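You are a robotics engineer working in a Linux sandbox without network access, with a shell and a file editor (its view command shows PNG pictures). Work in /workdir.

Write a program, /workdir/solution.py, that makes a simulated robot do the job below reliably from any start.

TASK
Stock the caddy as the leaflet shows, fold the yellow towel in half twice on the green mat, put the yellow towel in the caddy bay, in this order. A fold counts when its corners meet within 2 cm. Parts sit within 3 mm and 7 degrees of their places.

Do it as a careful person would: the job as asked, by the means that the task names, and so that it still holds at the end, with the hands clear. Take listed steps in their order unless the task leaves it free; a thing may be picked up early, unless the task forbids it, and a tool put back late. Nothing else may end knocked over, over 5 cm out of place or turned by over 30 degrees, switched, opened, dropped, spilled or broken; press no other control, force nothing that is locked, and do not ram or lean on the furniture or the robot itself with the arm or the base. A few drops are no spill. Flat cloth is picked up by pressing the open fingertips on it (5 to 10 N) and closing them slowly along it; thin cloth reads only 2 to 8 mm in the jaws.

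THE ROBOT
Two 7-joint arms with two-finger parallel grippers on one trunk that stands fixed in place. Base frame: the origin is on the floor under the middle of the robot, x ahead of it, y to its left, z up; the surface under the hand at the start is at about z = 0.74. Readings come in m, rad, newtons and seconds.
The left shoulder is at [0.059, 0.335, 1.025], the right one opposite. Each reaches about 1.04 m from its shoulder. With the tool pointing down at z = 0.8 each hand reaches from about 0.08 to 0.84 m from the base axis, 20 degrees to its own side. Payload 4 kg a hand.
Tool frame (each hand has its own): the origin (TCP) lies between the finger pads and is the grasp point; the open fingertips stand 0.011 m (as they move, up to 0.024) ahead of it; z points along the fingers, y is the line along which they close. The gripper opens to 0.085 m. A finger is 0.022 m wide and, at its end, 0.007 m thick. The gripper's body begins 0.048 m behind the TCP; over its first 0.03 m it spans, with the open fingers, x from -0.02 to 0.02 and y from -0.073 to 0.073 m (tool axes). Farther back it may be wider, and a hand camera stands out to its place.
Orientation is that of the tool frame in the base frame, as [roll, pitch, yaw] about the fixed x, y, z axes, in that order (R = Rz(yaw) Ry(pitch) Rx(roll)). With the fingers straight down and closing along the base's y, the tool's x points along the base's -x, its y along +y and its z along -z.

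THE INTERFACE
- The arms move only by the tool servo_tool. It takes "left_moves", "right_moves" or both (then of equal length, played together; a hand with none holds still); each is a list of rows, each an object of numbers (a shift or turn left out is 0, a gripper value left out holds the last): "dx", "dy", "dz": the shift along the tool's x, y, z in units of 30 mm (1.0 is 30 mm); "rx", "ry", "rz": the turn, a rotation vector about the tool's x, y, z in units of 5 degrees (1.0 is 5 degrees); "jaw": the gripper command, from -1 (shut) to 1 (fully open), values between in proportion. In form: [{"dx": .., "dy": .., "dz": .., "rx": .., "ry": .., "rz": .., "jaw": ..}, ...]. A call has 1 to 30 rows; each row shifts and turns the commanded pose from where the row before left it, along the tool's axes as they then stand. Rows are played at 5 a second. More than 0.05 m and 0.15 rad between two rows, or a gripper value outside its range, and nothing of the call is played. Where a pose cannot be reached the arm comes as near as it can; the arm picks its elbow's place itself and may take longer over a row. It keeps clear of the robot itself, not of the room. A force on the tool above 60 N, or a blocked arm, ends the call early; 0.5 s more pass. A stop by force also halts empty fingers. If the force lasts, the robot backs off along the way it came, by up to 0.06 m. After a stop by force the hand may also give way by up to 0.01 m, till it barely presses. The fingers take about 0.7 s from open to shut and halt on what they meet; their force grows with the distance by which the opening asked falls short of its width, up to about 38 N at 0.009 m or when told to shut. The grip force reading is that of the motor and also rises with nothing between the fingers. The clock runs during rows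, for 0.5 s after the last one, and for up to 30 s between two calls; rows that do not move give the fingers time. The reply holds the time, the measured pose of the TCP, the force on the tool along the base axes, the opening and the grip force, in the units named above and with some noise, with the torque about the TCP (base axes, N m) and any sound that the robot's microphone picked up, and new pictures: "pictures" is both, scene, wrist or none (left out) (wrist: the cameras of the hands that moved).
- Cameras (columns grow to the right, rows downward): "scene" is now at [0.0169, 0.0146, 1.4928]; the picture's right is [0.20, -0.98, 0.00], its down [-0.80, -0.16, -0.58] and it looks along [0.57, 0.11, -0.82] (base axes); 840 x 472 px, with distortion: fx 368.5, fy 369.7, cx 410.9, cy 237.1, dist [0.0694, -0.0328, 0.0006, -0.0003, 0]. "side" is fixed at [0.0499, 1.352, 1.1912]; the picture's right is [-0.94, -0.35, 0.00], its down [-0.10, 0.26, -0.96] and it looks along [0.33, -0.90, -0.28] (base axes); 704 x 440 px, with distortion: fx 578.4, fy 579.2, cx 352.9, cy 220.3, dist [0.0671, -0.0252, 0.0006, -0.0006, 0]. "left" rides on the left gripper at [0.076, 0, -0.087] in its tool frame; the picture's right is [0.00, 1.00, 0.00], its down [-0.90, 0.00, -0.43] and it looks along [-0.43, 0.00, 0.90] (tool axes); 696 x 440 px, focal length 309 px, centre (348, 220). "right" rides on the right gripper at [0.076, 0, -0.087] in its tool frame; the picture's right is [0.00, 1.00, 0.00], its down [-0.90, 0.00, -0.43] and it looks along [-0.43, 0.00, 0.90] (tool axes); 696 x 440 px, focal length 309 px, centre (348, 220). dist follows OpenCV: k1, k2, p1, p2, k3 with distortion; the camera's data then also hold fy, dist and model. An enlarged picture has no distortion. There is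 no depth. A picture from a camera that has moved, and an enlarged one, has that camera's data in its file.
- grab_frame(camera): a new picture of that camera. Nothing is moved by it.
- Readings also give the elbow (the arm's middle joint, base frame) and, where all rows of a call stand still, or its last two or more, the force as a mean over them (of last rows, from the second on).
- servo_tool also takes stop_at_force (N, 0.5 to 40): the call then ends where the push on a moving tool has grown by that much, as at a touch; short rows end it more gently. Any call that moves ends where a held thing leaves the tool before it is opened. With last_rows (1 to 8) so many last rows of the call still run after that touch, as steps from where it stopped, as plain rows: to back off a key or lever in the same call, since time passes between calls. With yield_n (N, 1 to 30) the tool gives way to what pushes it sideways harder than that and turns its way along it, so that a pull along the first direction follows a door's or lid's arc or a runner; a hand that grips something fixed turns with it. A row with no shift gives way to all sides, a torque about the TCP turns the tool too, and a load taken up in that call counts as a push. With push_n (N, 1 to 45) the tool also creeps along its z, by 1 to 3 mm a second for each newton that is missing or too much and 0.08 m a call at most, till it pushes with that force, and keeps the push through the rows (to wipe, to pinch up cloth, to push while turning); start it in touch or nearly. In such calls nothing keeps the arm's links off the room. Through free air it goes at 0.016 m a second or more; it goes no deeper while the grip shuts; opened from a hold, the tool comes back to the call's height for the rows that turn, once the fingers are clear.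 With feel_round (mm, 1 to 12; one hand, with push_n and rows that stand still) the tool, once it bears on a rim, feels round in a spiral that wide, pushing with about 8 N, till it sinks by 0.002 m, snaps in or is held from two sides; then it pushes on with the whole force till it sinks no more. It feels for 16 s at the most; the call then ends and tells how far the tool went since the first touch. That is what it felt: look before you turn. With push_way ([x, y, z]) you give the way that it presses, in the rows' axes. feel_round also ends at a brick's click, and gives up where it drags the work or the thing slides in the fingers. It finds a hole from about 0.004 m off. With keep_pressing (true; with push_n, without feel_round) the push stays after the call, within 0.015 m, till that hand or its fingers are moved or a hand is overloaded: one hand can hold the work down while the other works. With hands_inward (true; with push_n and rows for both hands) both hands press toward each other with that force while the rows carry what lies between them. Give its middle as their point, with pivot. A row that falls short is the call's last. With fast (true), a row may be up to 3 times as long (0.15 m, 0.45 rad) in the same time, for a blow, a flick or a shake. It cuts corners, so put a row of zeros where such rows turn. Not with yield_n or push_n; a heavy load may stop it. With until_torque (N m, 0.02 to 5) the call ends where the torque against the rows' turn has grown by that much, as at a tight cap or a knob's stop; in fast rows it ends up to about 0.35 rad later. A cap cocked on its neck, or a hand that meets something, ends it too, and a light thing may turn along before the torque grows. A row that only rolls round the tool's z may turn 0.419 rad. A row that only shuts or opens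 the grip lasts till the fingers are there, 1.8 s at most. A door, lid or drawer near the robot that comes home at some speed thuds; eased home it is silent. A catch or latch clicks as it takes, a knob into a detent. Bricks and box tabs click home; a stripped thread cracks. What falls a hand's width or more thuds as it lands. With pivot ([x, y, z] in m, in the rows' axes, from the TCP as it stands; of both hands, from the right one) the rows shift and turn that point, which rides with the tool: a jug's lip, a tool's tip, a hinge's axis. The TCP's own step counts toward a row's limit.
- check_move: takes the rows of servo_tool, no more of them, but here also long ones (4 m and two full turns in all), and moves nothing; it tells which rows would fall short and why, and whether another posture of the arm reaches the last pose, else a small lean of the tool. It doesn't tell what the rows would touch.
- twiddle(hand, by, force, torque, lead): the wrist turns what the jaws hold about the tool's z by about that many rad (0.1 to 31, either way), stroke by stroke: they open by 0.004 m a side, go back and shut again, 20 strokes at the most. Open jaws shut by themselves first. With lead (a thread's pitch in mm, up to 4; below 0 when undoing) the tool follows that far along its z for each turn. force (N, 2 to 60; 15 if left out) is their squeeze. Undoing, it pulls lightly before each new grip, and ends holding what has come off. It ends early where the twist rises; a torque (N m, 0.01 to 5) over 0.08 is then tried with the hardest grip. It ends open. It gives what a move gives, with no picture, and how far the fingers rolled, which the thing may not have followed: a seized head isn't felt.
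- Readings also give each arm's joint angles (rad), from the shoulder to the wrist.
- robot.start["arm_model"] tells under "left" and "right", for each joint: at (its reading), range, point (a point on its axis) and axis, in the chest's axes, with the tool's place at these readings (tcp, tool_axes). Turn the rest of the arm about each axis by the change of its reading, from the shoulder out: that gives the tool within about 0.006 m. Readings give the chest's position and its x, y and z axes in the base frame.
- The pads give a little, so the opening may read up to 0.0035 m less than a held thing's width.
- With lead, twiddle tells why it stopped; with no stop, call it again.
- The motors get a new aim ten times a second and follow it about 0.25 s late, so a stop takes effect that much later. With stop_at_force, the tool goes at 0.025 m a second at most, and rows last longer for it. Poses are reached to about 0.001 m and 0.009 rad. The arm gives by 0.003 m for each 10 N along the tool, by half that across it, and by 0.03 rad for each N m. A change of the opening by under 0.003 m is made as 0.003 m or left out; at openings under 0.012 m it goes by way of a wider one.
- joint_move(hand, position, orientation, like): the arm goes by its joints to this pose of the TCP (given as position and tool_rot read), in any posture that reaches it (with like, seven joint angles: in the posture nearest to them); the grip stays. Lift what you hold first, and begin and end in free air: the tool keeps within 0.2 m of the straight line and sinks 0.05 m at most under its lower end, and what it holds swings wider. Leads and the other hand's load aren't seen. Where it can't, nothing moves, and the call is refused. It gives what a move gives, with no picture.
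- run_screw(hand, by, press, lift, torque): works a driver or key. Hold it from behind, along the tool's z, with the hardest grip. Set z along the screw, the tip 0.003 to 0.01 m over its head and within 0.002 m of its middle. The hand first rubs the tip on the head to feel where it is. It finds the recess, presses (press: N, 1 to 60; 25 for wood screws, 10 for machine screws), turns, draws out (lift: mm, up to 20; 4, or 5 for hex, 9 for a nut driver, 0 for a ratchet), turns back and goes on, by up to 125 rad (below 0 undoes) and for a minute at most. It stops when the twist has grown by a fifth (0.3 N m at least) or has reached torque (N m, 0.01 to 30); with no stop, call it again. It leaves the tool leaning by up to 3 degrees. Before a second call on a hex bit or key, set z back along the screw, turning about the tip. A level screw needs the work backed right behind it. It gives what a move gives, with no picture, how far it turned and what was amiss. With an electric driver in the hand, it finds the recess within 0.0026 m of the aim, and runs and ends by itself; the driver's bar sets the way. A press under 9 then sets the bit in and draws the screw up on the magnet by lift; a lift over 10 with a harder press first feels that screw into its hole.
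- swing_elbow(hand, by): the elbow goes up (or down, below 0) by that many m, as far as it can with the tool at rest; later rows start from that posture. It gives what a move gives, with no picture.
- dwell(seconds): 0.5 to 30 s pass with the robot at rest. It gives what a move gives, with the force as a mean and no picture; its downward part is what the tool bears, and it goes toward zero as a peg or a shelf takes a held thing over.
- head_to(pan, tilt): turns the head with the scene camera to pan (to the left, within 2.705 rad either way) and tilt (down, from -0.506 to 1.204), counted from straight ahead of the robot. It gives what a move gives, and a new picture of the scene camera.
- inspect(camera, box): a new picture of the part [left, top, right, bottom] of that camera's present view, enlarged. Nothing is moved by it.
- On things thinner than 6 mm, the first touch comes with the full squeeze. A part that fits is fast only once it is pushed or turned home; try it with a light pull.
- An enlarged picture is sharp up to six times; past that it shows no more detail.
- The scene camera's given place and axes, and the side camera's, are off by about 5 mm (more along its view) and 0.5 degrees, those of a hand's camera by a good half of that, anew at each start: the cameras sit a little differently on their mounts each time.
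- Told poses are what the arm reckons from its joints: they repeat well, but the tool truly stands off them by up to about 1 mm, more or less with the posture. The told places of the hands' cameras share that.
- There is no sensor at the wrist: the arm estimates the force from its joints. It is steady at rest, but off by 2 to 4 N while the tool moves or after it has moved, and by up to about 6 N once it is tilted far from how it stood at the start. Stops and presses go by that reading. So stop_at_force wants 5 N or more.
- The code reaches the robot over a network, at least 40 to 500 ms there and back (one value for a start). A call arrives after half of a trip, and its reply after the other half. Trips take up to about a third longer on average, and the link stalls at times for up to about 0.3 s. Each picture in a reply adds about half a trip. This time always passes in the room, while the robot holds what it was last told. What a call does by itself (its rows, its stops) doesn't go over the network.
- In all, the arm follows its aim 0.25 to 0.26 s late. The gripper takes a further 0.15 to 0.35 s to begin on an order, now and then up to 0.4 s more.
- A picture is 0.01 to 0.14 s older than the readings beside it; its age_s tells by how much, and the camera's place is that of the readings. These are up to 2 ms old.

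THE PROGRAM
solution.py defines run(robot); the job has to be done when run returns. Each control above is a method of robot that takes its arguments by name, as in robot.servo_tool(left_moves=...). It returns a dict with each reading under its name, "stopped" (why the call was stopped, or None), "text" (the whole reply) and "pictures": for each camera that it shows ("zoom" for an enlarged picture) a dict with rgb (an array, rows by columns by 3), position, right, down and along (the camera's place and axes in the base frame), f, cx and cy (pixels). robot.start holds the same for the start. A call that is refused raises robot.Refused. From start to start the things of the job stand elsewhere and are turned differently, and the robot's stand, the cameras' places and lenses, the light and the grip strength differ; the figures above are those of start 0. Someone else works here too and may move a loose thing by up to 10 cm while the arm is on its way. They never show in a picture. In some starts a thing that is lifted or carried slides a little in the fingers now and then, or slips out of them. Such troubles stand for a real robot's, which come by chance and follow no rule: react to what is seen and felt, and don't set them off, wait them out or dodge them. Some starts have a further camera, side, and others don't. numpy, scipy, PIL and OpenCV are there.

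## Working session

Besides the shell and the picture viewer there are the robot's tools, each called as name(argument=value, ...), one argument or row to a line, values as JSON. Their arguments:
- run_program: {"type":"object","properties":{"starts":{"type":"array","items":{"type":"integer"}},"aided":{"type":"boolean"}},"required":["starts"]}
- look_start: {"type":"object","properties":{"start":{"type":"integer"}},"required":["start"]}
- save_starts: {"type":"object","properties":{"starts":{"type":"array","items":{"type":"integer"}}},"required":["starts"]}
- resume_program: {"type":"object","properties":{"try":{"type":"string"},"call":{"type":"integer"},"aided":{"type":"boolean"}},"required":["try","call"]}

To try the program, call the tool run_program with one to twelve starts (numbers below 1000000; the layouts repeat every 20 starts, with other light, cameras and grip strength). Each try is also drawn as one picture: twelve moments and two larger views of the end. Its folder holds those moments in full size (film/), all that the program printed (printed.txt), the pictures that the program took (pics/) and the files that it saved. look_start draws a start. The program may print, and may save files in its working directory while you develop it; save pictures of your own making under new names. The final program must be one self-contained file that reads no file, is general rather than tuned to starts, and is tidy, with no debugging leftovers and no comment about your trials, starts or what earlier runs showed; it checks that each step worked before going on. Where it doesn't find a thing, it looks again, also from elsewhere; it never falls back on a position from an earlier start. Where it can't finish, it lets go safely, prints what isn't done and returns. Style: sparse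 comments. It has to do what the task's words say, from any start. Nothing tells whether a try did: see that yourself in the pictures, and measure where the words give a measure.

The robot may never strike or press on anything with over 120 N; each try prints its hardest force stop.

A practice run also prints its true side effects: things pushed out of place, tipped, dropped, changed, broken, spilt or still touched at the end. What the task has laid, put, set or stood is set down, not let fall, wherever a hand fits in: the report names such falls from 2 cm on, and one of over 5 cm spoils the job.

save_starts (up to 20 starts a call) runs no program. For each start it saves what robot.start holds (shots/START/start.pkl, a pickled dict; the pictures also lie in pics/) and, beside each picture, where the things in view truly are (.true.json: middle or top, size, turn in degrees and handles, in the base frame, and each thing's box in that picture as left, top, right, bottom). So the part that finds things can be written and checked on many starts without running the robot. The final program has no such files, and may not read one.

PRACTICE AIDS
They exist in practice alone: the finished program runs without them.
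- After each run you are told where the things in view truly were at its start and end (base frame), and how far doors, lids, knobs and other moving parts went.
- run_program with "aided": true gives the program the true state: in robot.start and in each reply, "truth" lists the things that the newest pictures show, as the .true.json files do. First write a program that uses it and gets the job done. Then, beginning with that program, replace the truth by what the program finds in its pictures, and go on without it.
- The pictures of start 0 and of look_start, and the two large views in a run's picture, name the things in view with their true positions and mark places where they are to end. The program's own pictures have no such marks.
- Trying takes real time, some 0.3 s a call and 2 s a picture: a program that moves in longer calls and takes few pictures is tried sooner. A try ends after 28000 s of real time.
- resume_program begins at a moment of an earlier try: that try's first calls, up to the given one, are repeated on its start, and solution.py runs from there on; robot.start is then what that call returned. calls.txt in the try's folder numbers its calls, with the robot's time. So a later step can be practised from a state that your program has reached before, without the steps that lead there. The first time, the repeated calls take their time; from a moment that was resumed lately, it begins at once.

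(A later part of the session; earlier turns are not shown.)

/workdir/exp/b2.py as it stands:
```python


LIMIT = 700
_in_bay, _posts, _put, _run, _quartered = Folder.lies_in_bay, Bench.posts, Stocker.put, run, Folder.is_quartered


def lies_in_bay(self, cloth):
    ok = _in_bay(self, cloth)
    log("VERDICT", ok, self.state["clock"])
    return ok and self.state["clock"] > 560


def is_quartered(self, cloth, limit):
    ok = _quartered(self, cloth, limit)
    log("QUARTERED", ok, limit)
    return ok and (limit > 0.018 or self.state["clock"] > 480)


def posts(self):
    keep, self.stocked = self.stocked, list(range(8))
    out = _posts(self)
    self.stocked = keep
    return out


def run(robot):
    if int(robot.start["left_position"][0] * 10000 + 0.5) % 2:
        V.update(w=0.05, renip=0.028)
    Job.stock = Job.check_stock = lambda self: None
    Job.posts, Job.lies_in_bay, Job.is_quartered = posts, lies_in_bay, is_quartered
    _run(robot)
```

View /workdir/tmp/m.png

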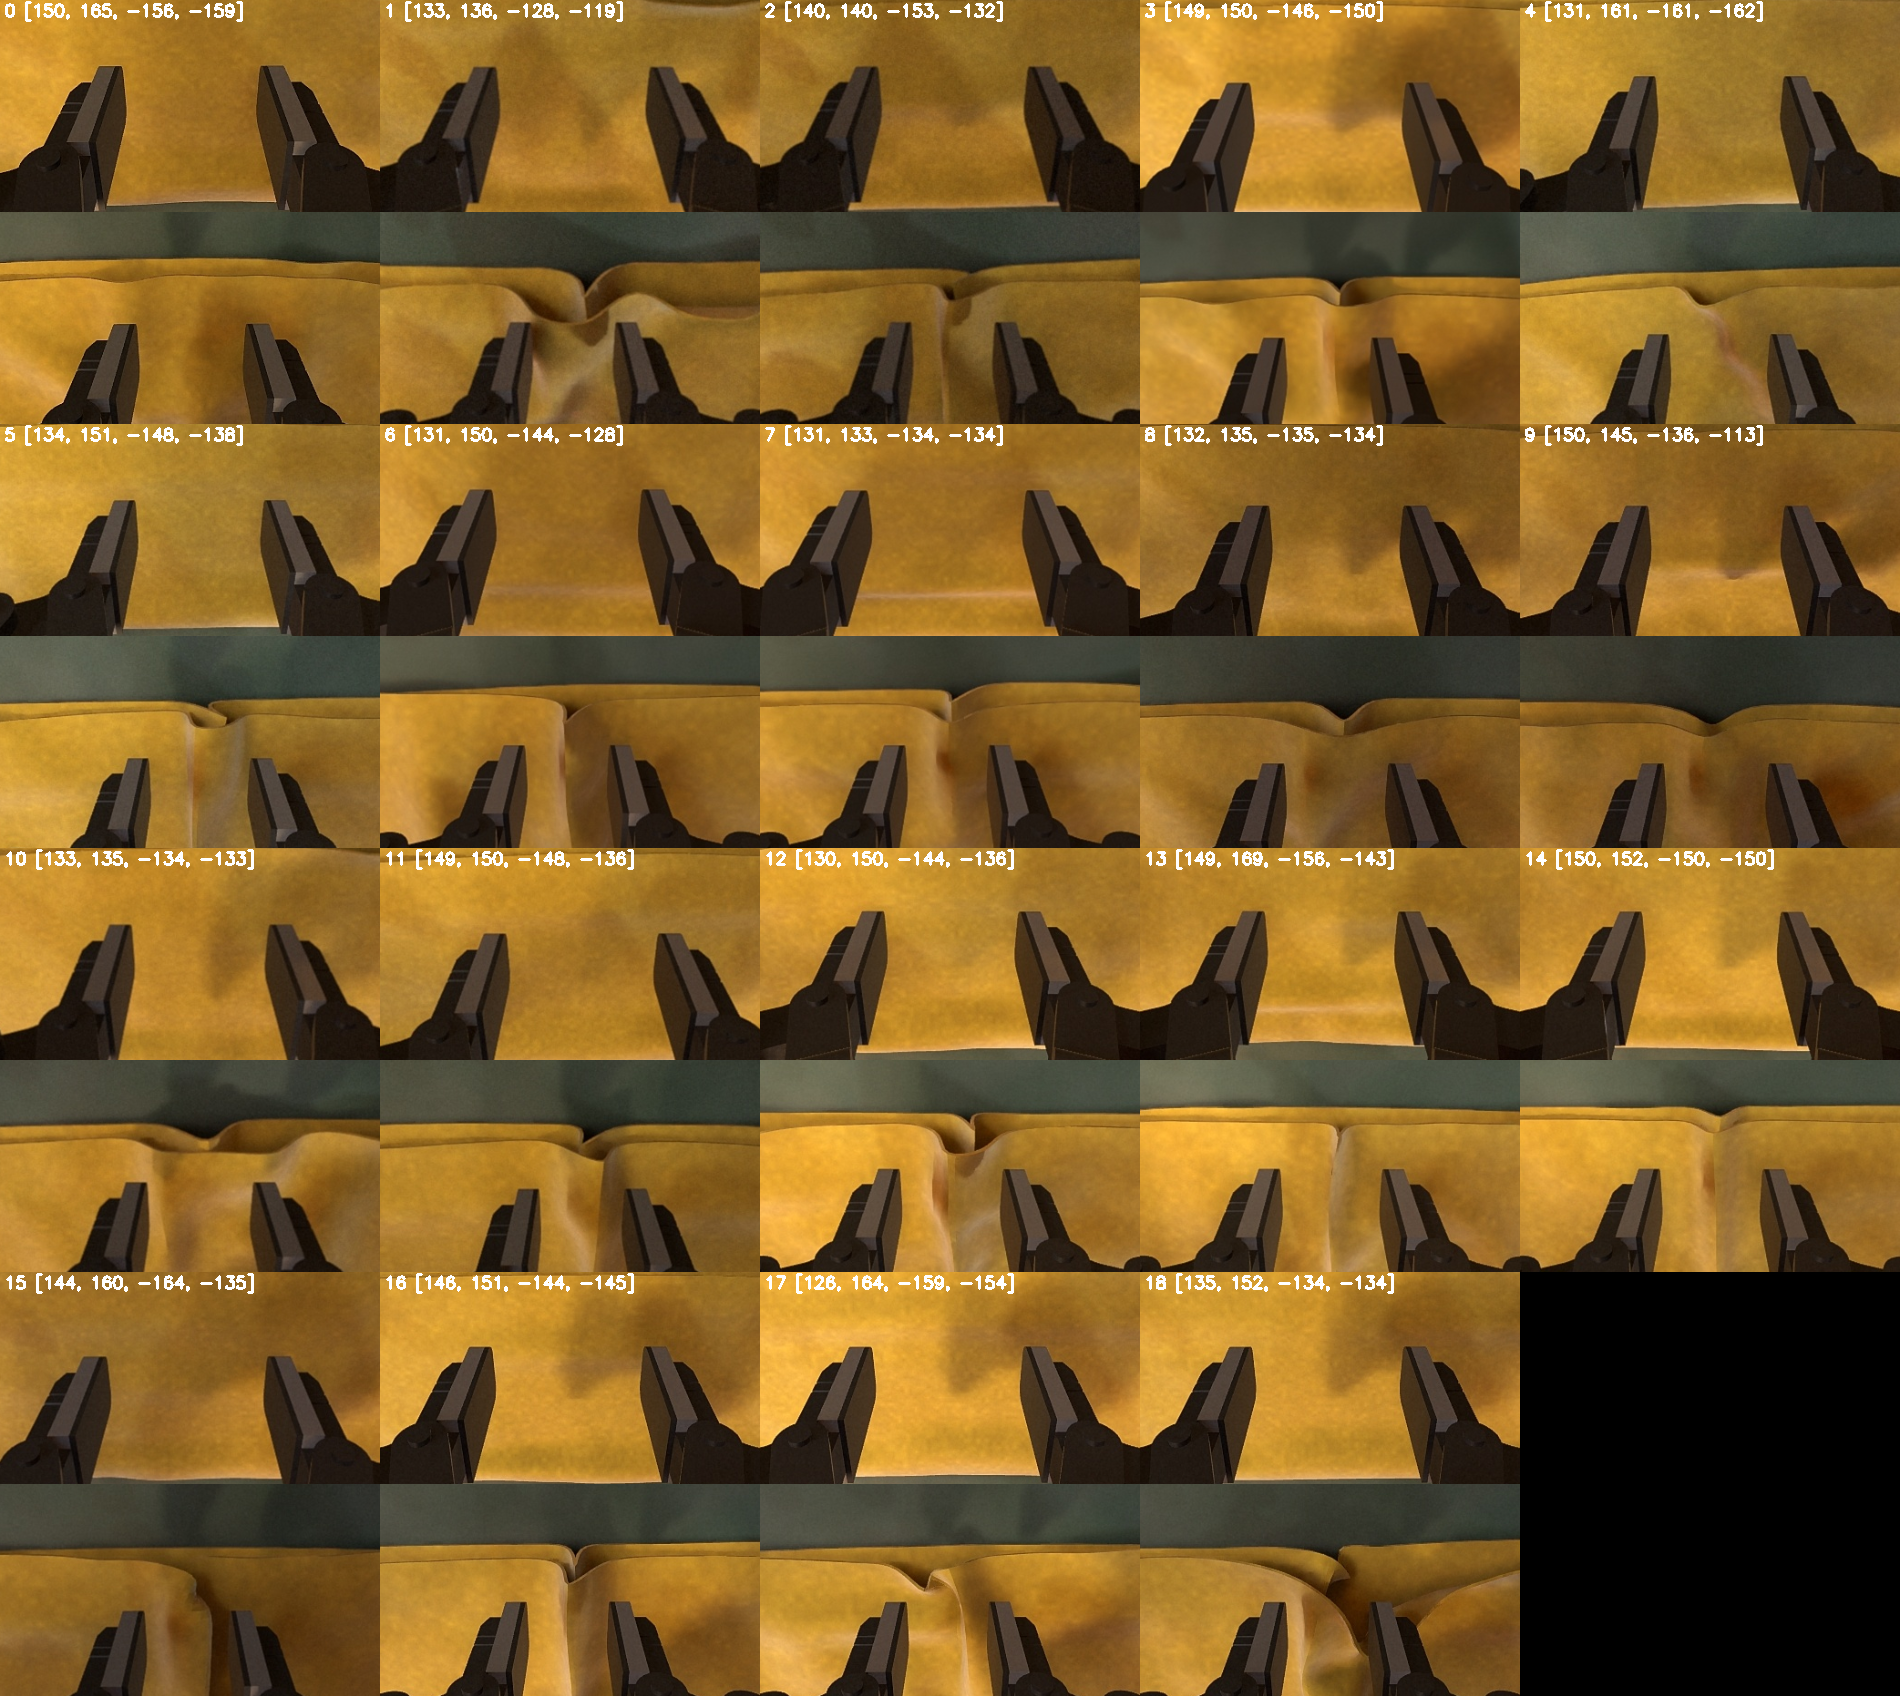

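```bash
cd /workdir; wc -l src/*.py exp/dbg.py exp/b2.py; cat mk5.sh; cat src/towel.py
```

```text
   265 src/base.py
    99 src/caddy.py
   186 src/cloth.py
    46 src/job.py
   158 src/parts.py
    54 src/see.py
   354 src/shop.py
   702 src/towel.py
   246 exp/dbg.py
    31 exp/b2.py
  2141 total
cd /workdir; ./mk.sh src/base.py src/see.py src/caddy.py src/parts.py src/cloth.py src/shop.py src/towel.py src/job.py exp/dbg.py "$@"


X, Y = np.eye(2)
SHUT_TIP = 0.024
BITE = 0.042
SKEW = 0.25
STRIP = 0.008
LEANS = sorted((l for l in np.mgrid[-1.12:1.13:0.07, -1.12:1.13:0.07].reshape(2, -1).T if norm(l) < 1.13), key=norm)
SIDE_LEANS = np.array([0, 0.05, -0.05, 0.1, -0.1, 0.15, -0.15, 0.2, -0.2, 0.3, -0.3, 0.45, -0.45, 0.6, -0.6, 0.8, -0.8])


class Lost(Exception):
    """The towel left a hand, or the hands could not follow."""


class Grip:
    """A pinch with one fingertip set down at xy and the other w farther along closing.

    Level fingertips on the cloth take the top layer alone. Tilted, the first one ploughs in from outside an edge and takes every layer.
    """

    def __init__(self, xy, closing, w, tilt=0.0):
        self.xy, self.closing, self.w, self.tilt = xy, closing, w, tilt

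    def pose(self):
        R = down(self.yaw, self.tilt * self.closing + self.side * heading(self.yaw))
        across = R[:, 1] * np.sign(R[:2, 1] @ self.closing)
        return at(self.xy, MAT + 0.0065 * self.tilt + 0.011 * abs(np.sin(self.side))) + self.w / 2 * across - tip(self.w) * R[:, 2], R

    def heeled(self, w, height, dip=0.004):
        """The pose at opening w with the second fingertip at this height, and the first one lower by up to dip."""
        R = down(self.yaw, dip / (w + 0.007) * self.closing + self.side * heading(self.yaw))
        across = R[:, 1] * np.sign(R[:2, 1] @ self.closing)
        return at(self.xy + self.w * self.closing, MAT + height + 0.011 * abs(np.sin(self.side))) - w / 2 * across - tip(w) * R[:, 2], R

    def ways(self, hand, posts, swing=0.0, cost=0.0, side_cost=1.0):
        """Copies for each yaw and side lean in which the hand can pinch so and then turn by swing."""
        found = []
        for yaw in bearing(self.closing) + np.array([1, -1]) * np.pi / 2:
            r = roll(hand, self.xy, yaw)
            if abs(r) > 2.7 or abs(r + swing) > 2.7 - 0.3 * min(abs(swing), 1):
                continue
            for side in SIDE_LEANS:
                way = copy.copy(self)
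                way.yaw, way.side, way.cost = yaw, side, cost + side_cost * abs(side) + 0.02 * abs(r) + max(0, abs(r) - 2.4)
                p, R = way.pose()
                if in_reach(hand, p, R, 0.02) and in_reach(hand, p + 0.07 * UP, R, 0.02) and gap_to_posts(hand_balls(p, R, self.w), posts) > 0.005:
                    way.balls = np.r_[hand_balls(p, R, self.w), arm_balls(hand, p, R)]
                    found.append(way)
        return found


def best_pair(lefts, rights, gap=0.025):
    """The cheapest grips that keep the two arms apart, and their cost."""
    for f, g in sorted(itertools.product(lefts, rights), key=lambda t: t[0].cost + t[1].cost)[:2000]:
        if gap_between(f.balls, g.balls) > gap:
            return {"left": f, "right": g}, f.cost + g.cost
    return None, np.inf


def foot(cloth, grip, tip_xy):
    """Where the first fingertip goes for a grip at this tip of the outline."""
    if grip.tilt:
        return cloth.edge_before(tip_xy + 0.014 * grip.inward, grip.closing) - 0.005 * grip.closing
    return cloth.foothold(tip_xy, grip.closing, grip.w) - grip.w / 2 * grip.closing


def tip_grips(cloth, i, closing, slack, on_top, hand, posts, swing=0.0):
    """Ways to pinch point i of the outline, closing up to slack off this direction."""
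    found = []
    for off in np.radians(np.arange(-90, 91, 15)):
        grip = Grip(None, heading(bearing(closing) + off), BITE, 0.0 if on_top else 0.06)
        if abs(off) < slack and grip.closing @ cloth.inward(i) > 0.3:
            grip.tip, grip.inward = cloth.rim[i], cloth.inward(i)
            grip.xy = foot(cloth, grip, grip.tip)
            found += grip.ways(hand, posts, swing, 0.5 * abs(off), 0.4 if on_top else 1.0)
    return found


def posture(hand, xy, height, yaw, posts, lean=(0.0, 0.0)):
    """The pose with the shut fingertips here, leaning by as little as reach and the things on the table ask."""
    for extra in LEANS + LEANS[:1]:
        R = down(yaw, extra + lean)
        p = at(xy, MAT + height + 0.011 * np.sin(norm(extra))) - SHUT_TIP * R[:, 2]
        if in_reach(hand, p, R) and gap_to_posts(hand_balls(p, R, 0.02)[4:], posts) > 0.012:
            break
    return p, R


class Bar:
    """Both hands with the towel between them, as the ends of a level bar that points from the right hand to the left."""

    def __init__(self, job):
        self.job, self.posts, self.tilt = job, job.posts(), 0.0
        self.measure()
        self.yaws = {h: yaw_lean(job.rot(h))[0] - self.angle for h in HANDS}

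    def measure(self):
        left, right = (self.job.fingertips(h)[:2] for h in HANDS)
        self.middle, self.length, self.angle = (left + right) / 2, norm(left - right), bearing(left - right)

    def poses(self, xy, height, angle, length, tilt):
        for apart, way in itertools.product(np.arange(0, 0.6, 0.05), (unit(heading(angle) + Y), Y)):
            poses = {h: posture(h, xy + s * length / 2 * heading(angle), height, self.yaws[h] + angle, self.posts, tilt * left_of(heading(angle)) - s * apart * way)
                     for h, s in zip(HANDS, (1, -1))}
            self.clear = all(gap_between(*(np.r_[hand_balls(p + z * UP, R, 0.02), arm_balls(h, p + z * UP, R)] for h, (p, R) in poses.items())) > gap
                             for z, gap in ((0, 0.02), (0.05, 0.01)))
            if self.clear:
                break
        return poses

    def go(self, *stops, angle=None, length=None, tilt=None, speed=0.12, strict=True, **options):
        """Through these stops, each a middle and a height over the mat; angle, length and the hands' tilt change on the way to the first."""
        self.measure()
        now = np.r_[self.middle, self.job.fingertips("left")[2] - MAT, self.angle, self.length, self.tilt]
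        angle, length, self.tilt = self.angle + (0 if angle is None else wrap(angle - self.angle)), length or self.length, tilt or self.tilt
        steps = []
        for xy, height in stops:
            goal = np.r_[xy, height, angle, length, self.tilt]
            n = int(max(norm((goal - now)[:3]) / 0.1, norm((goal - now)[3:]) / 0.3)) + 1
            steps += [self.poses(q[:2], *q[2:]) for q in np.linspace(now, goal, n + 1)[1:]]
            now = goal
        self.job.go({h: [s[h] for s in steps] for h in HANDS}, speed, **options)
        self.measure()
        short = not options and max(norm(self.job.pos(h) - steps[-1][h][0]) for h in HANDS) > 0.01
        if strict and (short or not all(map(self.job.holds_cloth, HANDS))):
            log("LOST", short, [self.job.width(h) for h in HANDS], [(mm(self.job.pos(h)), mm(self.job.pos(h) - steps[-1][h][0]), self.job.force(h), yaw_lean(steps[-1][h][1]), yaw_lean(self.job.rot(h))) for h in HANDS], self.job.state["text"][:200])
            raise Lost

    def lay(self, end, way, drop, graze, low, angle, speed=0.08, strict=True, tilt=None, sink=0.022):
        """Draws the cloth, which hangs by drop, down along way until the fingertips are at end; first its tail skims along for graze."""
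        for graze in np.linspace(graze, min(graze, 0.09), 5):
            start = end - (drop - sink + graze) * way
            self.poses(start, drop + 0.006, angle, self.length, tilt or 0.0)
            if self.clear:
                break
        self.go((start, drop + 0.03), angle=angle, tilt=tilt, speed=speed + 0.02, strict=strict)
        self.go((start, drop + 0.006), (start + graze * way, drop - sink), (end - 0.03 * way, low + 0.022), (end, low), speed=speed, strict=strict)


class Spreader(Bench):
    """Gets the towel to lie flat on the mat."""

    def fingertips(self, hand):
        return self.pos(hand) + SHUT_TIP * self.rot(hand)[:, 2]

    def holds_cloth(self, hand):
        return self.jaw[hand] < -0.99 and self.width(hand) > 0.0003

    def aside(self, hand):
        p = np.array([min(self.mat[0], 0.45), self.mat[1] + 0.45 * np.sign(SHOULDER[hand][1]), 1.05])
        return p, down(outward(hand, p) + np.pi)

    def make_room(self, hand):
        other = HANDS[hand == "left"]
        if norm(self.pos(other) - self.aside(other)[0]) > 0.02:
            self.go({other: [self.leaning(other, at(self.pos(other), max(self.pos(other)[2], 0.96))), self.aside(other)]}, speed=0.24)

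    def survey_towel(self, middle):
        way = heading(outward("left", middle))
        if min(self.pos(h)[2] for h in HANDS) < 0.9:
            self.rise(HANDS)
        self.go({"left": [(at(middle - 0.125 * way, 1.16), down(bearing(-way), 0.42 * way), MAX_OPEN)], "right": [(*self.aside("right"), 0.04)]}, speed=0.24)
        for hand in HANDS:
            self.untangle(hand)
        self.view = self.look("left")
        self.green = mat_colour(self.view, self.mat, self.green)
        return self.cloth_in(self.view, Plan(middle, 0.36, 0.0015, MAT + 0.003))

    def look_in_bay(self):
        bay = at(placed(self.caddy, BAY), FLOOR)
        self.park("right")
        self.fly("left", *eye_pose("left", bay, outward("left", bay) + np.pi, 0.3, -0.06), MAX_OPEN)
        self.view = self.look("left")
        return self.cloth_in(self.view, Plan(bay, 0.2, 0.001, MAT + 0.006))

    def find_towel(self):
        """Looks in the caddy and round the mat."""
        for shift in (None, (0, 0), (0, 0.2), (0.1, 0), (-0.1, 0)):
            cloth = self.look_in_bay() if shift is None else self.survey_towel(self.mat + shift)
            if cloth.area > 0.1 * AREA:
                return cloth
        raise Unfinished("the towel was not found")

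    def cloth_in(self, view, plan, within=True):
        return Cloth(yellow(view, plan, self.mat, mat_colour(view, self.mat, self.green), within), plan)

    def close_look(self, hand, xy, half):
        return self.cloth_in(self.look(hand), Plan(xy, half, 0.001, MAT + 0.002))

    def layers(self, hand, view, xy, across=(0, 0)):
        """The outlines of the whole towel and of its top layer near xy, from an enlarged part of this view; across narrows it to a lane."""
        size = np.array(view.rgb.shape[1::-1])
        half = np.clip(0.085 * view.K[0, 0] / norm(view.pos - at(xy, MAT)) / size[0], 1 / 12, 0.49) * size
        middle = np.clip(view.project(at(xy, MAT)), half, size - half)
        box = [int(v) for v in np.r_[middle - half, middle + half]]
        zoomed = View(self.note(self.robot.inspect(camera=hand, box=box))["pictures"]["zoom"]).corrected(self.mount[hand])
        plan = Plan(xy, 0.065, 0.0005, MAT + 0.004)
        whole = self.cloth_in(zoomed, plan, np.abs((plan.points[..., :2] - xy) @ across) < 0.019)
        top = whole.found and top_layer(zoomed, whole)
        layer_picture(self, zoomed, whole, top)
        if not (top and top.found):
            raise Lost
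        return whole, top

    def hover(self, grips, w=None):
        poses = {h: grip.pose() for h, grip in grips.items()}
        high = {h: at(p[:2] + 0.06 * (len(grips) - 1) * np.sign(SHOULDER[h][1]) * Y, 0.95) for h, (p, R) in poses.items()}
        self.go({h: [(high[h], reaching(h, high[h], *yaw_lean(R)), w or grips[h].w), (p + 0.07 * UP, R)] for h, (p, R) in poses.items()}, speed=0.22)
        if max(norm(self.pos(h) - p - 0.07 * UP) for h, (p, R) in poses.items()) > 0.006:
            log("NOT THERE", [self.joints(h) for h in HANDS])
            self.let_go_at += [grip.xy for grip in grips.values()]
            raise Lost

    def land(self, grips):
        poses = {h: grip.pose() for h, grip in grips.items()}
        if self.go({h: [(p + 0.03 * UP, R), (p + 0.007 * UP,)] for h, (p, R) in poses.items()}, speed=0.1)["stopped"]:
            raise Lost

    def gather(self, grips, to=0.014, force=7):
        """Presses the fingertips down and draws the cloth up into a ridge between them."""
        rows = {}
        for h, grip in grips.items():
            shift = bool(grip.tilt) * (grip.w - to) / 2 * grip.closing
            step = dict(zip(("dx", "dy", "dz"), self.rot(h).T @ at(shift, 0) / 5 / 0.03))
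            rows[h] = [{"jaw": self.jaw[h]}] * 4 + [dict(step, jaw=2 * w / MAX_OPEN - 1) for w in np.linspace(grip.w, to, 6)[1:]]
        self.play(rows, push_n=6 if any(grip.tilt for grip in grips.values()) else force)
        log("   down", [round(1000 * (self.fingertips(h)[2] - MAT), 1) for h in grips], [round(self.force(h)[2], 1) for h in grips], [grips[h].side for h in grips])

    def nip(self, grips):
        self.go({h: [(self.pos(h) + z / 1000 * UP, None, 0.0) for z in (1, 1.5, 2, 2.5, 3, 3.5, 4, 6, 12, 20, 28)] for h in grips})
        self.check_hold(grips)

    def check_hold(self, grips):
        log("   pinched", [self.width(h) for h in grips])
        if not all(map(self.holds_cloth, grips)):
            self.go({h: [(self.pos(h) - 0.02 * UP,)] for h in grips}, speed=0.1)
            self.let_go({h: -grip.closing for h, grip in grips.items()}, 0.02, 0.03)
            raise Lost

    def pinch(self, grips):
        self.land(grips)
        self.gather(grips)
        self.nip(grips)

    def pinch_tips(self, grips, peel=False):
        self.hover(grips)
        for h, grip in grips.items():
            close = self.layers(h, self.look(h), grip.tip + 0.02 * grip.inward)[1] if peel else self.close_look(h, grip.tip, 0.1)
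            found = [xy for xy in (close.farthest(-grip.inward, grip.tip, reach) for reach in (0.02, 0.05)) if xy is not None]
            if not found:
                log("NO TIP")
                self.let_go_at.append(grip.tip)
                raise Lost
            grip.xy = foot(close, grip, found[-1 if peel else 0])
        self.pinch(grips)

    def rise(self, hands):
        self.go({h: [self.leaning(h, at(self.pos(h)[:2] + k * np.sign(SHOULDER[h][1]) * Y, max(self.pos(h)[2], z))) for k, z in ((0.015, 0.88), (0.06, 0.96))] for h in hands})

    def let_go(self, ways, w, sweep, rise=True):
        """Opens toward each hand's way and strokes on along it, so that the pinched ridge lies down flat."""
        start = {h: self.pos(h) for h in ways}
        self.go({h: [(start[h] + at(way * w * k / 4, 0), None, w * k / 2) for k in (1, 2)] + [(None,)] * 2 for h, way in ways.items()})
        self.go({h: [self.leaning(h, start[h] + at(way * (w / 2 + k * sweep), z)) for k, z in ((1, 0), (1.3, 0.05))] for h, way in ways.items()}, speed=0.06)
        self.let_go_at = [p[:2] for p in start.values()]
        if rise:
            self.rise(ways)

    def shake_out(self, cloth, on_top, way=None):
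        """Hangs the towel from one outlying point and draws it down across the mat, which leaves a corner at its tail."""
        tips = sorted(cloth.tips(), key=lambda t: -0.05 * t[1] - norm(cloth.rim[t[0]] - cloth.centre) - self.dice.normal(0, 0.01))
        tips = tips if way is None else [(np.argmax(cloth.rim @ way), 1.0)] + tips
< truncated lines 287-456 >
...ntile([whole.reach(xy, way, [lane]) - top.reach(xy, way, [lane]) for lane in lanes], percentile))


class Folder(Spreader):
    """Folds the flat towel by lifting it along the fold line and laying the hanging halves down on each other."""

    def line_grips(self, quad, swing_to, insets):
        """Top grips at both ends of the line that halves the quad from side to side, closing across that line."""
        a, b, c, d = facing(quad, Y)
        ends = (a + b) / 2, (c + d) / 2
        swing, closing = wrap(swing_to - bearing(ends[0] - ends[1])), -left_of(unit(ends[0] - ends[1]))
        ways = [Grip(xy + inset * unit(quad.mean(0) - xy) - 0.022 * closing, closing, 0.044).ways(h, self.posts(), swing, side_cost=cost)
                for h, xy, inset, cost in zip(HANDS, ends, insets, (10, 1))]
        grips, _ = best_pair(*ways)
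        if not grips:
            log("NO GRIPS")
            raise Lost
        return grips

    def centre_grip(self, hand, grip, inset, length=0.0):
        """Moves a hovering grip to the middle of its edge, whose length it returns; what the edge lacks of length is rucked up at its far end."""
        xy, inward = grip.xy + grip.w / 2 * grip.closing, left_of(grip.closing) * ROLL_SIGN[hand]
        cloth = self.close_look(hand, xy, 0.2)
        if not cloth.found:
            raise Lost
        edge = xy - inward * cloth.reach(xy, -inward, np.outer(np.linspace(-0.025, 0.025, 6), grip.closing))
        ahead, behind = (cloth.reach(edge, s * grip.closing, np.outer(np.linspace(0.012, 0.05, 8), inward)) for s in (1, -1))
        middle = edge + inset * inward + (ahead - behind + max(length - ahead - behind, 0) * grip.closing[0]) / 2 * grip.closing
        log("   centre", hand, "moved", mm([(middle - xy) @ grip.closing, (middle - xy) @ inward]), "edge", mm(ahead + behind))
        if abs((middle - xy) @ grip.closing) > 0.025 or norm(middle - xy) > 0.045:
            raise Lost
        grip.xy = middle - grip.w / 2 * grip.closing
        return ahead + behind

    def shut(self, grips):
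        """Shuts on the ridges without lifting; returns the grips that stay empty."""
        self.go({h: [(self.pos(h) + z / 1000 * UP, None, 0.0) for z in (1, 1.5, 2, 2.5, 3, 3.5, 4, 4)] for h in grips})
        log("   pinched line", [self.width(h) for h in grips])
        return {h: grip for h, grip in grips.items() if not self.holds_cloth(h)}

    def pinch_line(self, grips):
        """A hand that stays empty tries again while the other holds on."""
        empty = grips
        for _ in range(3):
            self.land(empty)
            self.gather(empty)
            empty = self.shut(empty)
            if not empty:
                return
            self.unpinch(empty)
        raise Lost

    def drag(self, spots, shift):
        """Sets the fingertips down on the top layer and draws it along."""
        self.go({h: [(p + 0.04 * UP, R), (p,)] for h, (p, R) in spots.items()}, speed=0.1)
        steps = {h: dict(zip(("dx", "dy", "dz"), self.rot(h).T @ at(shift, 0) / 4 / 0.03), jaw=self.jaw[h]) for h in spots}
        self.play({h: [{"jaw": self.jaw[h]}] * 4 + [step] * 4 for h, step in steps.items()}, push_n=4)
        self.go({h: [(self.pos(h) + 0.03 * UP,)] for h in spots}, speed=0.1)

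    def first_fold(self, cloth):
        """Ends by drawing the top layer back a little, so that a strip of the lower one shows along the open edge."""
        grips = self.line_grips(cloth.quad(), SKEW, (0.021, 0.021))
        layer_order(self, cloth)
        self.hover(grips)
        length = max(SIDES, key=lambda side: abs(side - norm(grips["left"].xy - grips["right"].xy) - 0.042))
        for h in HANDS:
            self.centre_grip(h, grips[h], 0.021, length)
        aims(self, grips)
        self.pinch_line(grips)
        bar, way, drop = Bar(self), -left_of(heading(SKEW)), length / 2 - 0.017
        end = np.array([np.clip(0.56, self.mat[0] - 0.02, self.mat[0] + 0.04), self.mat[1] - 0.12])
        bar.go((bar.middle, drop + 0.03), speed=0.1)
        bar.lay(end, way, drop, 0.16, 0.008, SKEW)
        spots = {h: (self.pos(h) - at(0.025 * way, 0), self.rot(h)) for h in HANDS}
        self.let_go({h: way for h in HANDS}, 0.016, 0.025, False)
        gaps(self, "fold1", -way, left_of(-way), True)
        self.drag(spots, (STRIP + 0.0025) * way)
        self.rise(HANDS)

    def scatter(self, corner, u, v, strip=0.0):
        """How far apart the layers' corners show, at a corner of the outline whose sides face u and v; the top one should stay short of u by strip."""
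        way = unit(u + v)
        whole, top = self.layers("left", self.view, corner - 0.03 * way)
        tips = [whole.farthest(unit(way + k * (u - v))) for k in (0.35, 0, -0.35)]
        inset = sum(a * bare(whole, top, tips[1], a, np.outer(np.linspace(0.02, 0.05, 7), -b), 70) for a, b in ((u, v), (v, u)))
        points = np.array(tips + [min(top.farthest(way) + 0.002 * way, tips[1] - inset, key=lambda p: p @ way) + 0.002 * way + strip * u])
        log("   scatter", mm(np.linalg.norm(points[:, None] - points, axis=-1).max()), "top", mm((points[3] - tips[1]) @ np.c_[u, v]), "tips", mm(norm(tips[0] - tips[2])), "tip", mm((tips[1] - corner) @ np.c_[u, v]))
        return max(np.linalg.norm(points[:, None] - points, axis=-1).max(), norm(corner - tips[1]) - 0.005)

    def is_halved(self, cloth):
        a, b, c, d = facing(cloth.quad(), Y)
        return all([self.scatter(p, unit(a + b - c - d), unit(p - q), STRIP) < 0.0135 + self.slack() for p, q in ((a, b), (b, a))])

    def is_quartered(self, cloth, limit):
        """The corners lie far and to the left; where the upper half hides the lower one's, the outline is too deep or too wide."""
        a, b, c, d = facing(cloth.quad(), Y)
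        out, side = unit(a + b - c - d), unit(a + d - b - c)
        if not 0.14 < cloth.box()[0] < 0.1635 + self.slack() or cloth.box()[1] > 0.1825 + self.slack() or cloth.flaws()[1] > 0.0118 + self.slack():
            log("   square: outline", mm(cloth.box()), mm(cloth.flaws()[1]))
            return False
        span = lambda way, lanes: sum(cloth.reach(cloth.centre, s * way, lanes) for s in (1, -1))
        lanes = np.linspace(0.04, 0.06, 5)
        flare = span(side, np.outer(lanes, out)) - span(side, np.outer(lanes, -out))
        excess = span(out, np.outer(lanes, side)) - self.depth - 0.005
        log("   square", mm(cloth.box()), "flare", mm(flare), "excess", mm(excess), "near", mm(span(out, np.outer(lanes, -side)) - self.depth - 0.005))
        return max(self.scatter(a, out, side), flare + 0.003, 2 * abs(excess)) < limit + self.slack()

    def second_fold(self, cloth):
        """A pinch takes one layer alone, so the lower one is gathered at its strip, and that ridge is then nipped with the top layer over it."""
        grips = self.line_grips(cloth.quad(), 0.0, (0.02, 0.011))
        along = grips["left"].closing
        out = left_of(along)
        grips["left"].w = V["w"]
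        self.hover(grips)
        self.depth = self.centre_grip("left", grips["left"], -0.005) / 2
        self.centre_grip("right", grips["right"], 0.011)
        log("   second", V, [(round(g.yaw, 2), g.side) for g in grips.values()])
        zoom(self, "left", "zh%02d_1" % self.round)
        gaps(self, "before", out, along, True)
        self.land(grips)
        self.gather(grips, force=5)
        gaps(self, "gathered", out, along, True)
        p = self.pos("left")
        inner = p - at(0.025 * out + V["shift"] * along, 0)
        self.go({"left": [(p + 0.005 * UP,), (p + 0.03 * UP, None, V["renip"]), (inner + 0.03 * UP,)]}, speed=0.08)
        zoom(self, "left", "zh%02d_3" % self.round)
        self.move("left", inner + 0.004 * UP, speed=0.06)
        empty = self.shut(grips)
        before_lift(self, out, along)
        if empty or self.width("left") < 0.0026:
            self.unpinch(HANDS)
            raise Lost
        bar, drop = Bar(self), self.depth - 0.017
        bar.go((bar.middle, drop + 0.03), speed=0.1)
        log("   widths", [self.width(h) for h in HANDS])
        gaps(self, "hanging", out, along, True)
        bar.lay(np.array([placed(self.caddy, BAY)[0] - 0.004, self.mat[1] - 0.14]), -Y, drop, 0.1, 0.011, 0.0)
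        gaps(self, "laid", Y, X, True)
        self.let_go({h: -Y for h in HANDS}, 0.02, 0.0)
        gaps(self, "fold2", Y, X, True)

    def pat(self, cloth):
        """Presses down the loose corners of the folded towel."""
        spot = cloth.farthest(X + Y)
        if spot is None:
            return
        spot, posts = spot - 0.014 * (X + Y), self.posts()
        ways = [way for closing in ring(8)[:4] for way in Grip(spot - 0.008 * closing, closing, 0.016).ways("left", posts) if abs(way.side) < 0.35]
        log("   pat", len(ways))
        if ways:
            p, R = min(ways, key=lambda way: way.cost).pose()
            if self.fly("left", p + 0.05 * UP, R, 0.016):
                self.move("left", p + 0.014 * UP, speed=0.08)
                self.go({"left": [(None,)] * 8}, push_n=8)
                self.move("left", p + 0.06 * UP, speed=0.08)
        gaps(self, "patted", Y, X, True)

    def clamp(self, grips, lift=12, dip=0.004):
        """The inner fingertip holds the layers down while the outer one ploughs in under their edge."""
        self.go({h: [g.heeled(g.w, z, dip) for z in (0.025, 0.009)] for h, g in grips.items()}, speed=0.1)
        self.go({h: [(*g.heeled(g.w, 0.009, dip), g.w)] * 5 for h, g in grips.items()}, push_n=6)
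        rest = {h: self.pos(h)[2] - g.heeled(g.w, 0, dip)[0][2] for h, g in grips.items()}
        paths = {h: [(*g.heeled(w, rest[h], dip * min(1, 0.35 + w / 0.06)), w) for w in np.linspace(g.w, 0.014, 8)[1:]] for h, g in grips.items()}
        self.go(paths, push_n=6)
        log("   rest", [(round(1000 * rest[h], 1), round(1000 * (self.pos(h)[2] - g.heeled(0.014, 0, 0.58 * dip)[0][2]), 1), round(self.force(h)[2], 1)) for h, g in grips.items()])
        steps = ((0, 0.5), (2, 1), (4, 1.5), (4, 1.5), (4, 2), (4, 2), (4, lift / 2), (4, lift))
        self.go({h: [(self.pos(h) + at(k * g.closing, z) / 1000, None, 0.0) for k, z in steps] for h, g in grips.items()})
        self.check_hold(grips)

    def take_square(self, cloth):
        """Grips the folded towel near both ends of its closed edge, which faces the caddy."""
        quad, lanes = cloth.quad(), np.linspace(-0.01, 0.01, 3)
        k = np.argmin((quad + np.roll(quad, -1, 0))[:, 1])
        along = unit(quad[(k + 1) % 4] - quad[k])
        inward = left_of(along)
        front = cloth.centre - (cloth.reach(cloth.centre, -inward, np.outer(lanes, along)) - 0.025) * inward

        def toe(cloth, hand):
            side = along if hand == "left" else -along
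            xy = front + side * (cloth.reach(front, side, np.outer(lanes, inward)) - 0.02)
            return xy - inward * (cloth.reach(xy, -inward, np.outer(0.7 * lanes, along)) + 0.007)

        ways = [[g for g in Grip(toe(cloth, h), inward, 0.034, 0.22).ways(h, self.posts()) if abs(roll(h, placed(self.caddy, BAY - 0.06), g.yaw)) < 2.65] for h in HANDS]
        grips = best_pair(*ways, 0.03)[0] or best_pair(*ways, 0.015)[0]
        if not grips:
            raise Lost
        log("   take", [(round(g.yaw, 2), g.side) for g in grips.values()])
        self.hover(grips)
        for h, grip in grips.items():
            close = self.cloth_in(self.look(h), Plan(cloth.centre, 0.14, 0.001, MAT + 0.006))
            if not close.found or norm(toe(close, h) - grip.xy) > 0.02:
                raise Lost
            log("   toe moved", mm([(toe(close, h) - grip.xy) @ inward, (toe(close, h) - grip.xy) @ along]))
            grip.xy = toe(close, h)
        self.clamp(grips, 4, 0.0055)

    def carry(self, cloth):
        """Draws the folded towel over the caddy's wall into the bay; its tail never hangs free, which would shift the layers."""
        self.pat(cloth)
        self.sight_caddy("left")
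        self.take_square(self.survey_towel(self.mat))
        gaps(self, "clamped", Y, X, True)
        zoom(self, "left", "zc%02d" % self.round)
        bar = Bar(self)
        stops = [(placed(self.caddy, BAY + (-0.002, y)), height) for y, height in ((0.19, 0.045), (0.14, 0.072), (0.09, 0.075), (0.0, 0.055), (-0.055, 0.016))]
        bar.go(*stops[:3], angle=self.caddy[2], speed=0.07)
        gaps(self, "over", Y, X, True)
        bar.go(*stops[3:], speed=0.07)
        gaps(self, "down", Y, X, True)
        self.let_go({h: -left_of(heading(self.caddy[2])) for h in HANDS}, 0.02, 0.0)
        gaps(self, "released", Y, X, True)
        self.pat(self.look_in_bay())

    def lies_in_bay(self, cloth):
        drawing("it%02db" % self.round, self.view, cloth)
        gaps(self, "in bay", Y, X)
        return (np.abs(local(self.caddy, cloth.rim) - BAY) < BAY_HALF + 0.004).all() and self.is_quartered(cloth, 0.019)

    def slack(self):
        return min(0.001 * max(self.unfoldings - 2, 0), 0.005)

    def is_flat(self, cloth):
        short, stray = cloth.flaws()
        ease = min(0.001 * max(self.flips - 1, 0), 0.003)
        return cloth.area > (0.985 - 3 * ease) * AREA and short.max() < 0.0095 + ease and stray < 0.013 + ease

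    def next_step(self, cloth):
        """Takes the towel on the mat one step further from what it looks like now."""
        width, length = cloth.box()
        if self.folds == 1 and not (0.145 < width < 0.19 and 0.285 < length < 0.36):
            self.folds = 0
        self.tries += 1
        if self.tries < 4 and (self.is_flat, self.is_halved, lambda c: self.is_quartered(c, 0.017))[self.folds](cloth):
            (self.first_fold, self.second_fold, self.carry)[self.folds](cloth)
            self.folds, self.flips, self.tries = min(self.folds + 1, 2), 0, self.tries * (self.folds == 2)
            return
        folds, self.folds, self.tries = self.folds, 0, 0
        self.unfoldings += folds > 0
        if folds or cloth.area < 0.92 * AREA or not self.smooth(cloth):
            self.flatten(cloth, folds)

    def fold(self):
        self.dice, self.let_go_at, self.laid, self.ironed, self.green = np.random.default_rng(0), [], X, [], None
        self.folds = self.flips = self.tries = self.unfoldings = 0
        for self.round in range(ROUNDS):
            try:
                cloth = self.survey_towel(self.mat)
                if cloth.area > 0.1 * AREA and (np.abs(cloth.centre - self.mat) < MAT_HALF + 0.02).all():
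                    if progress(self, cloth):
                        return
                    self.next_step(cloth)
                    continue
                cloth = self.find_towel()
                if self.folds == 2 and self.lies_in_bay(cloth):
                    return
                self.unfoldings, self.folds, self.tries = self.unfoldings + (self.folds > 0), 0, 0
                self.fetch(cloth)
            except Lost:
                self.recover()
        raise Unfinished("the towel would not fold")
```

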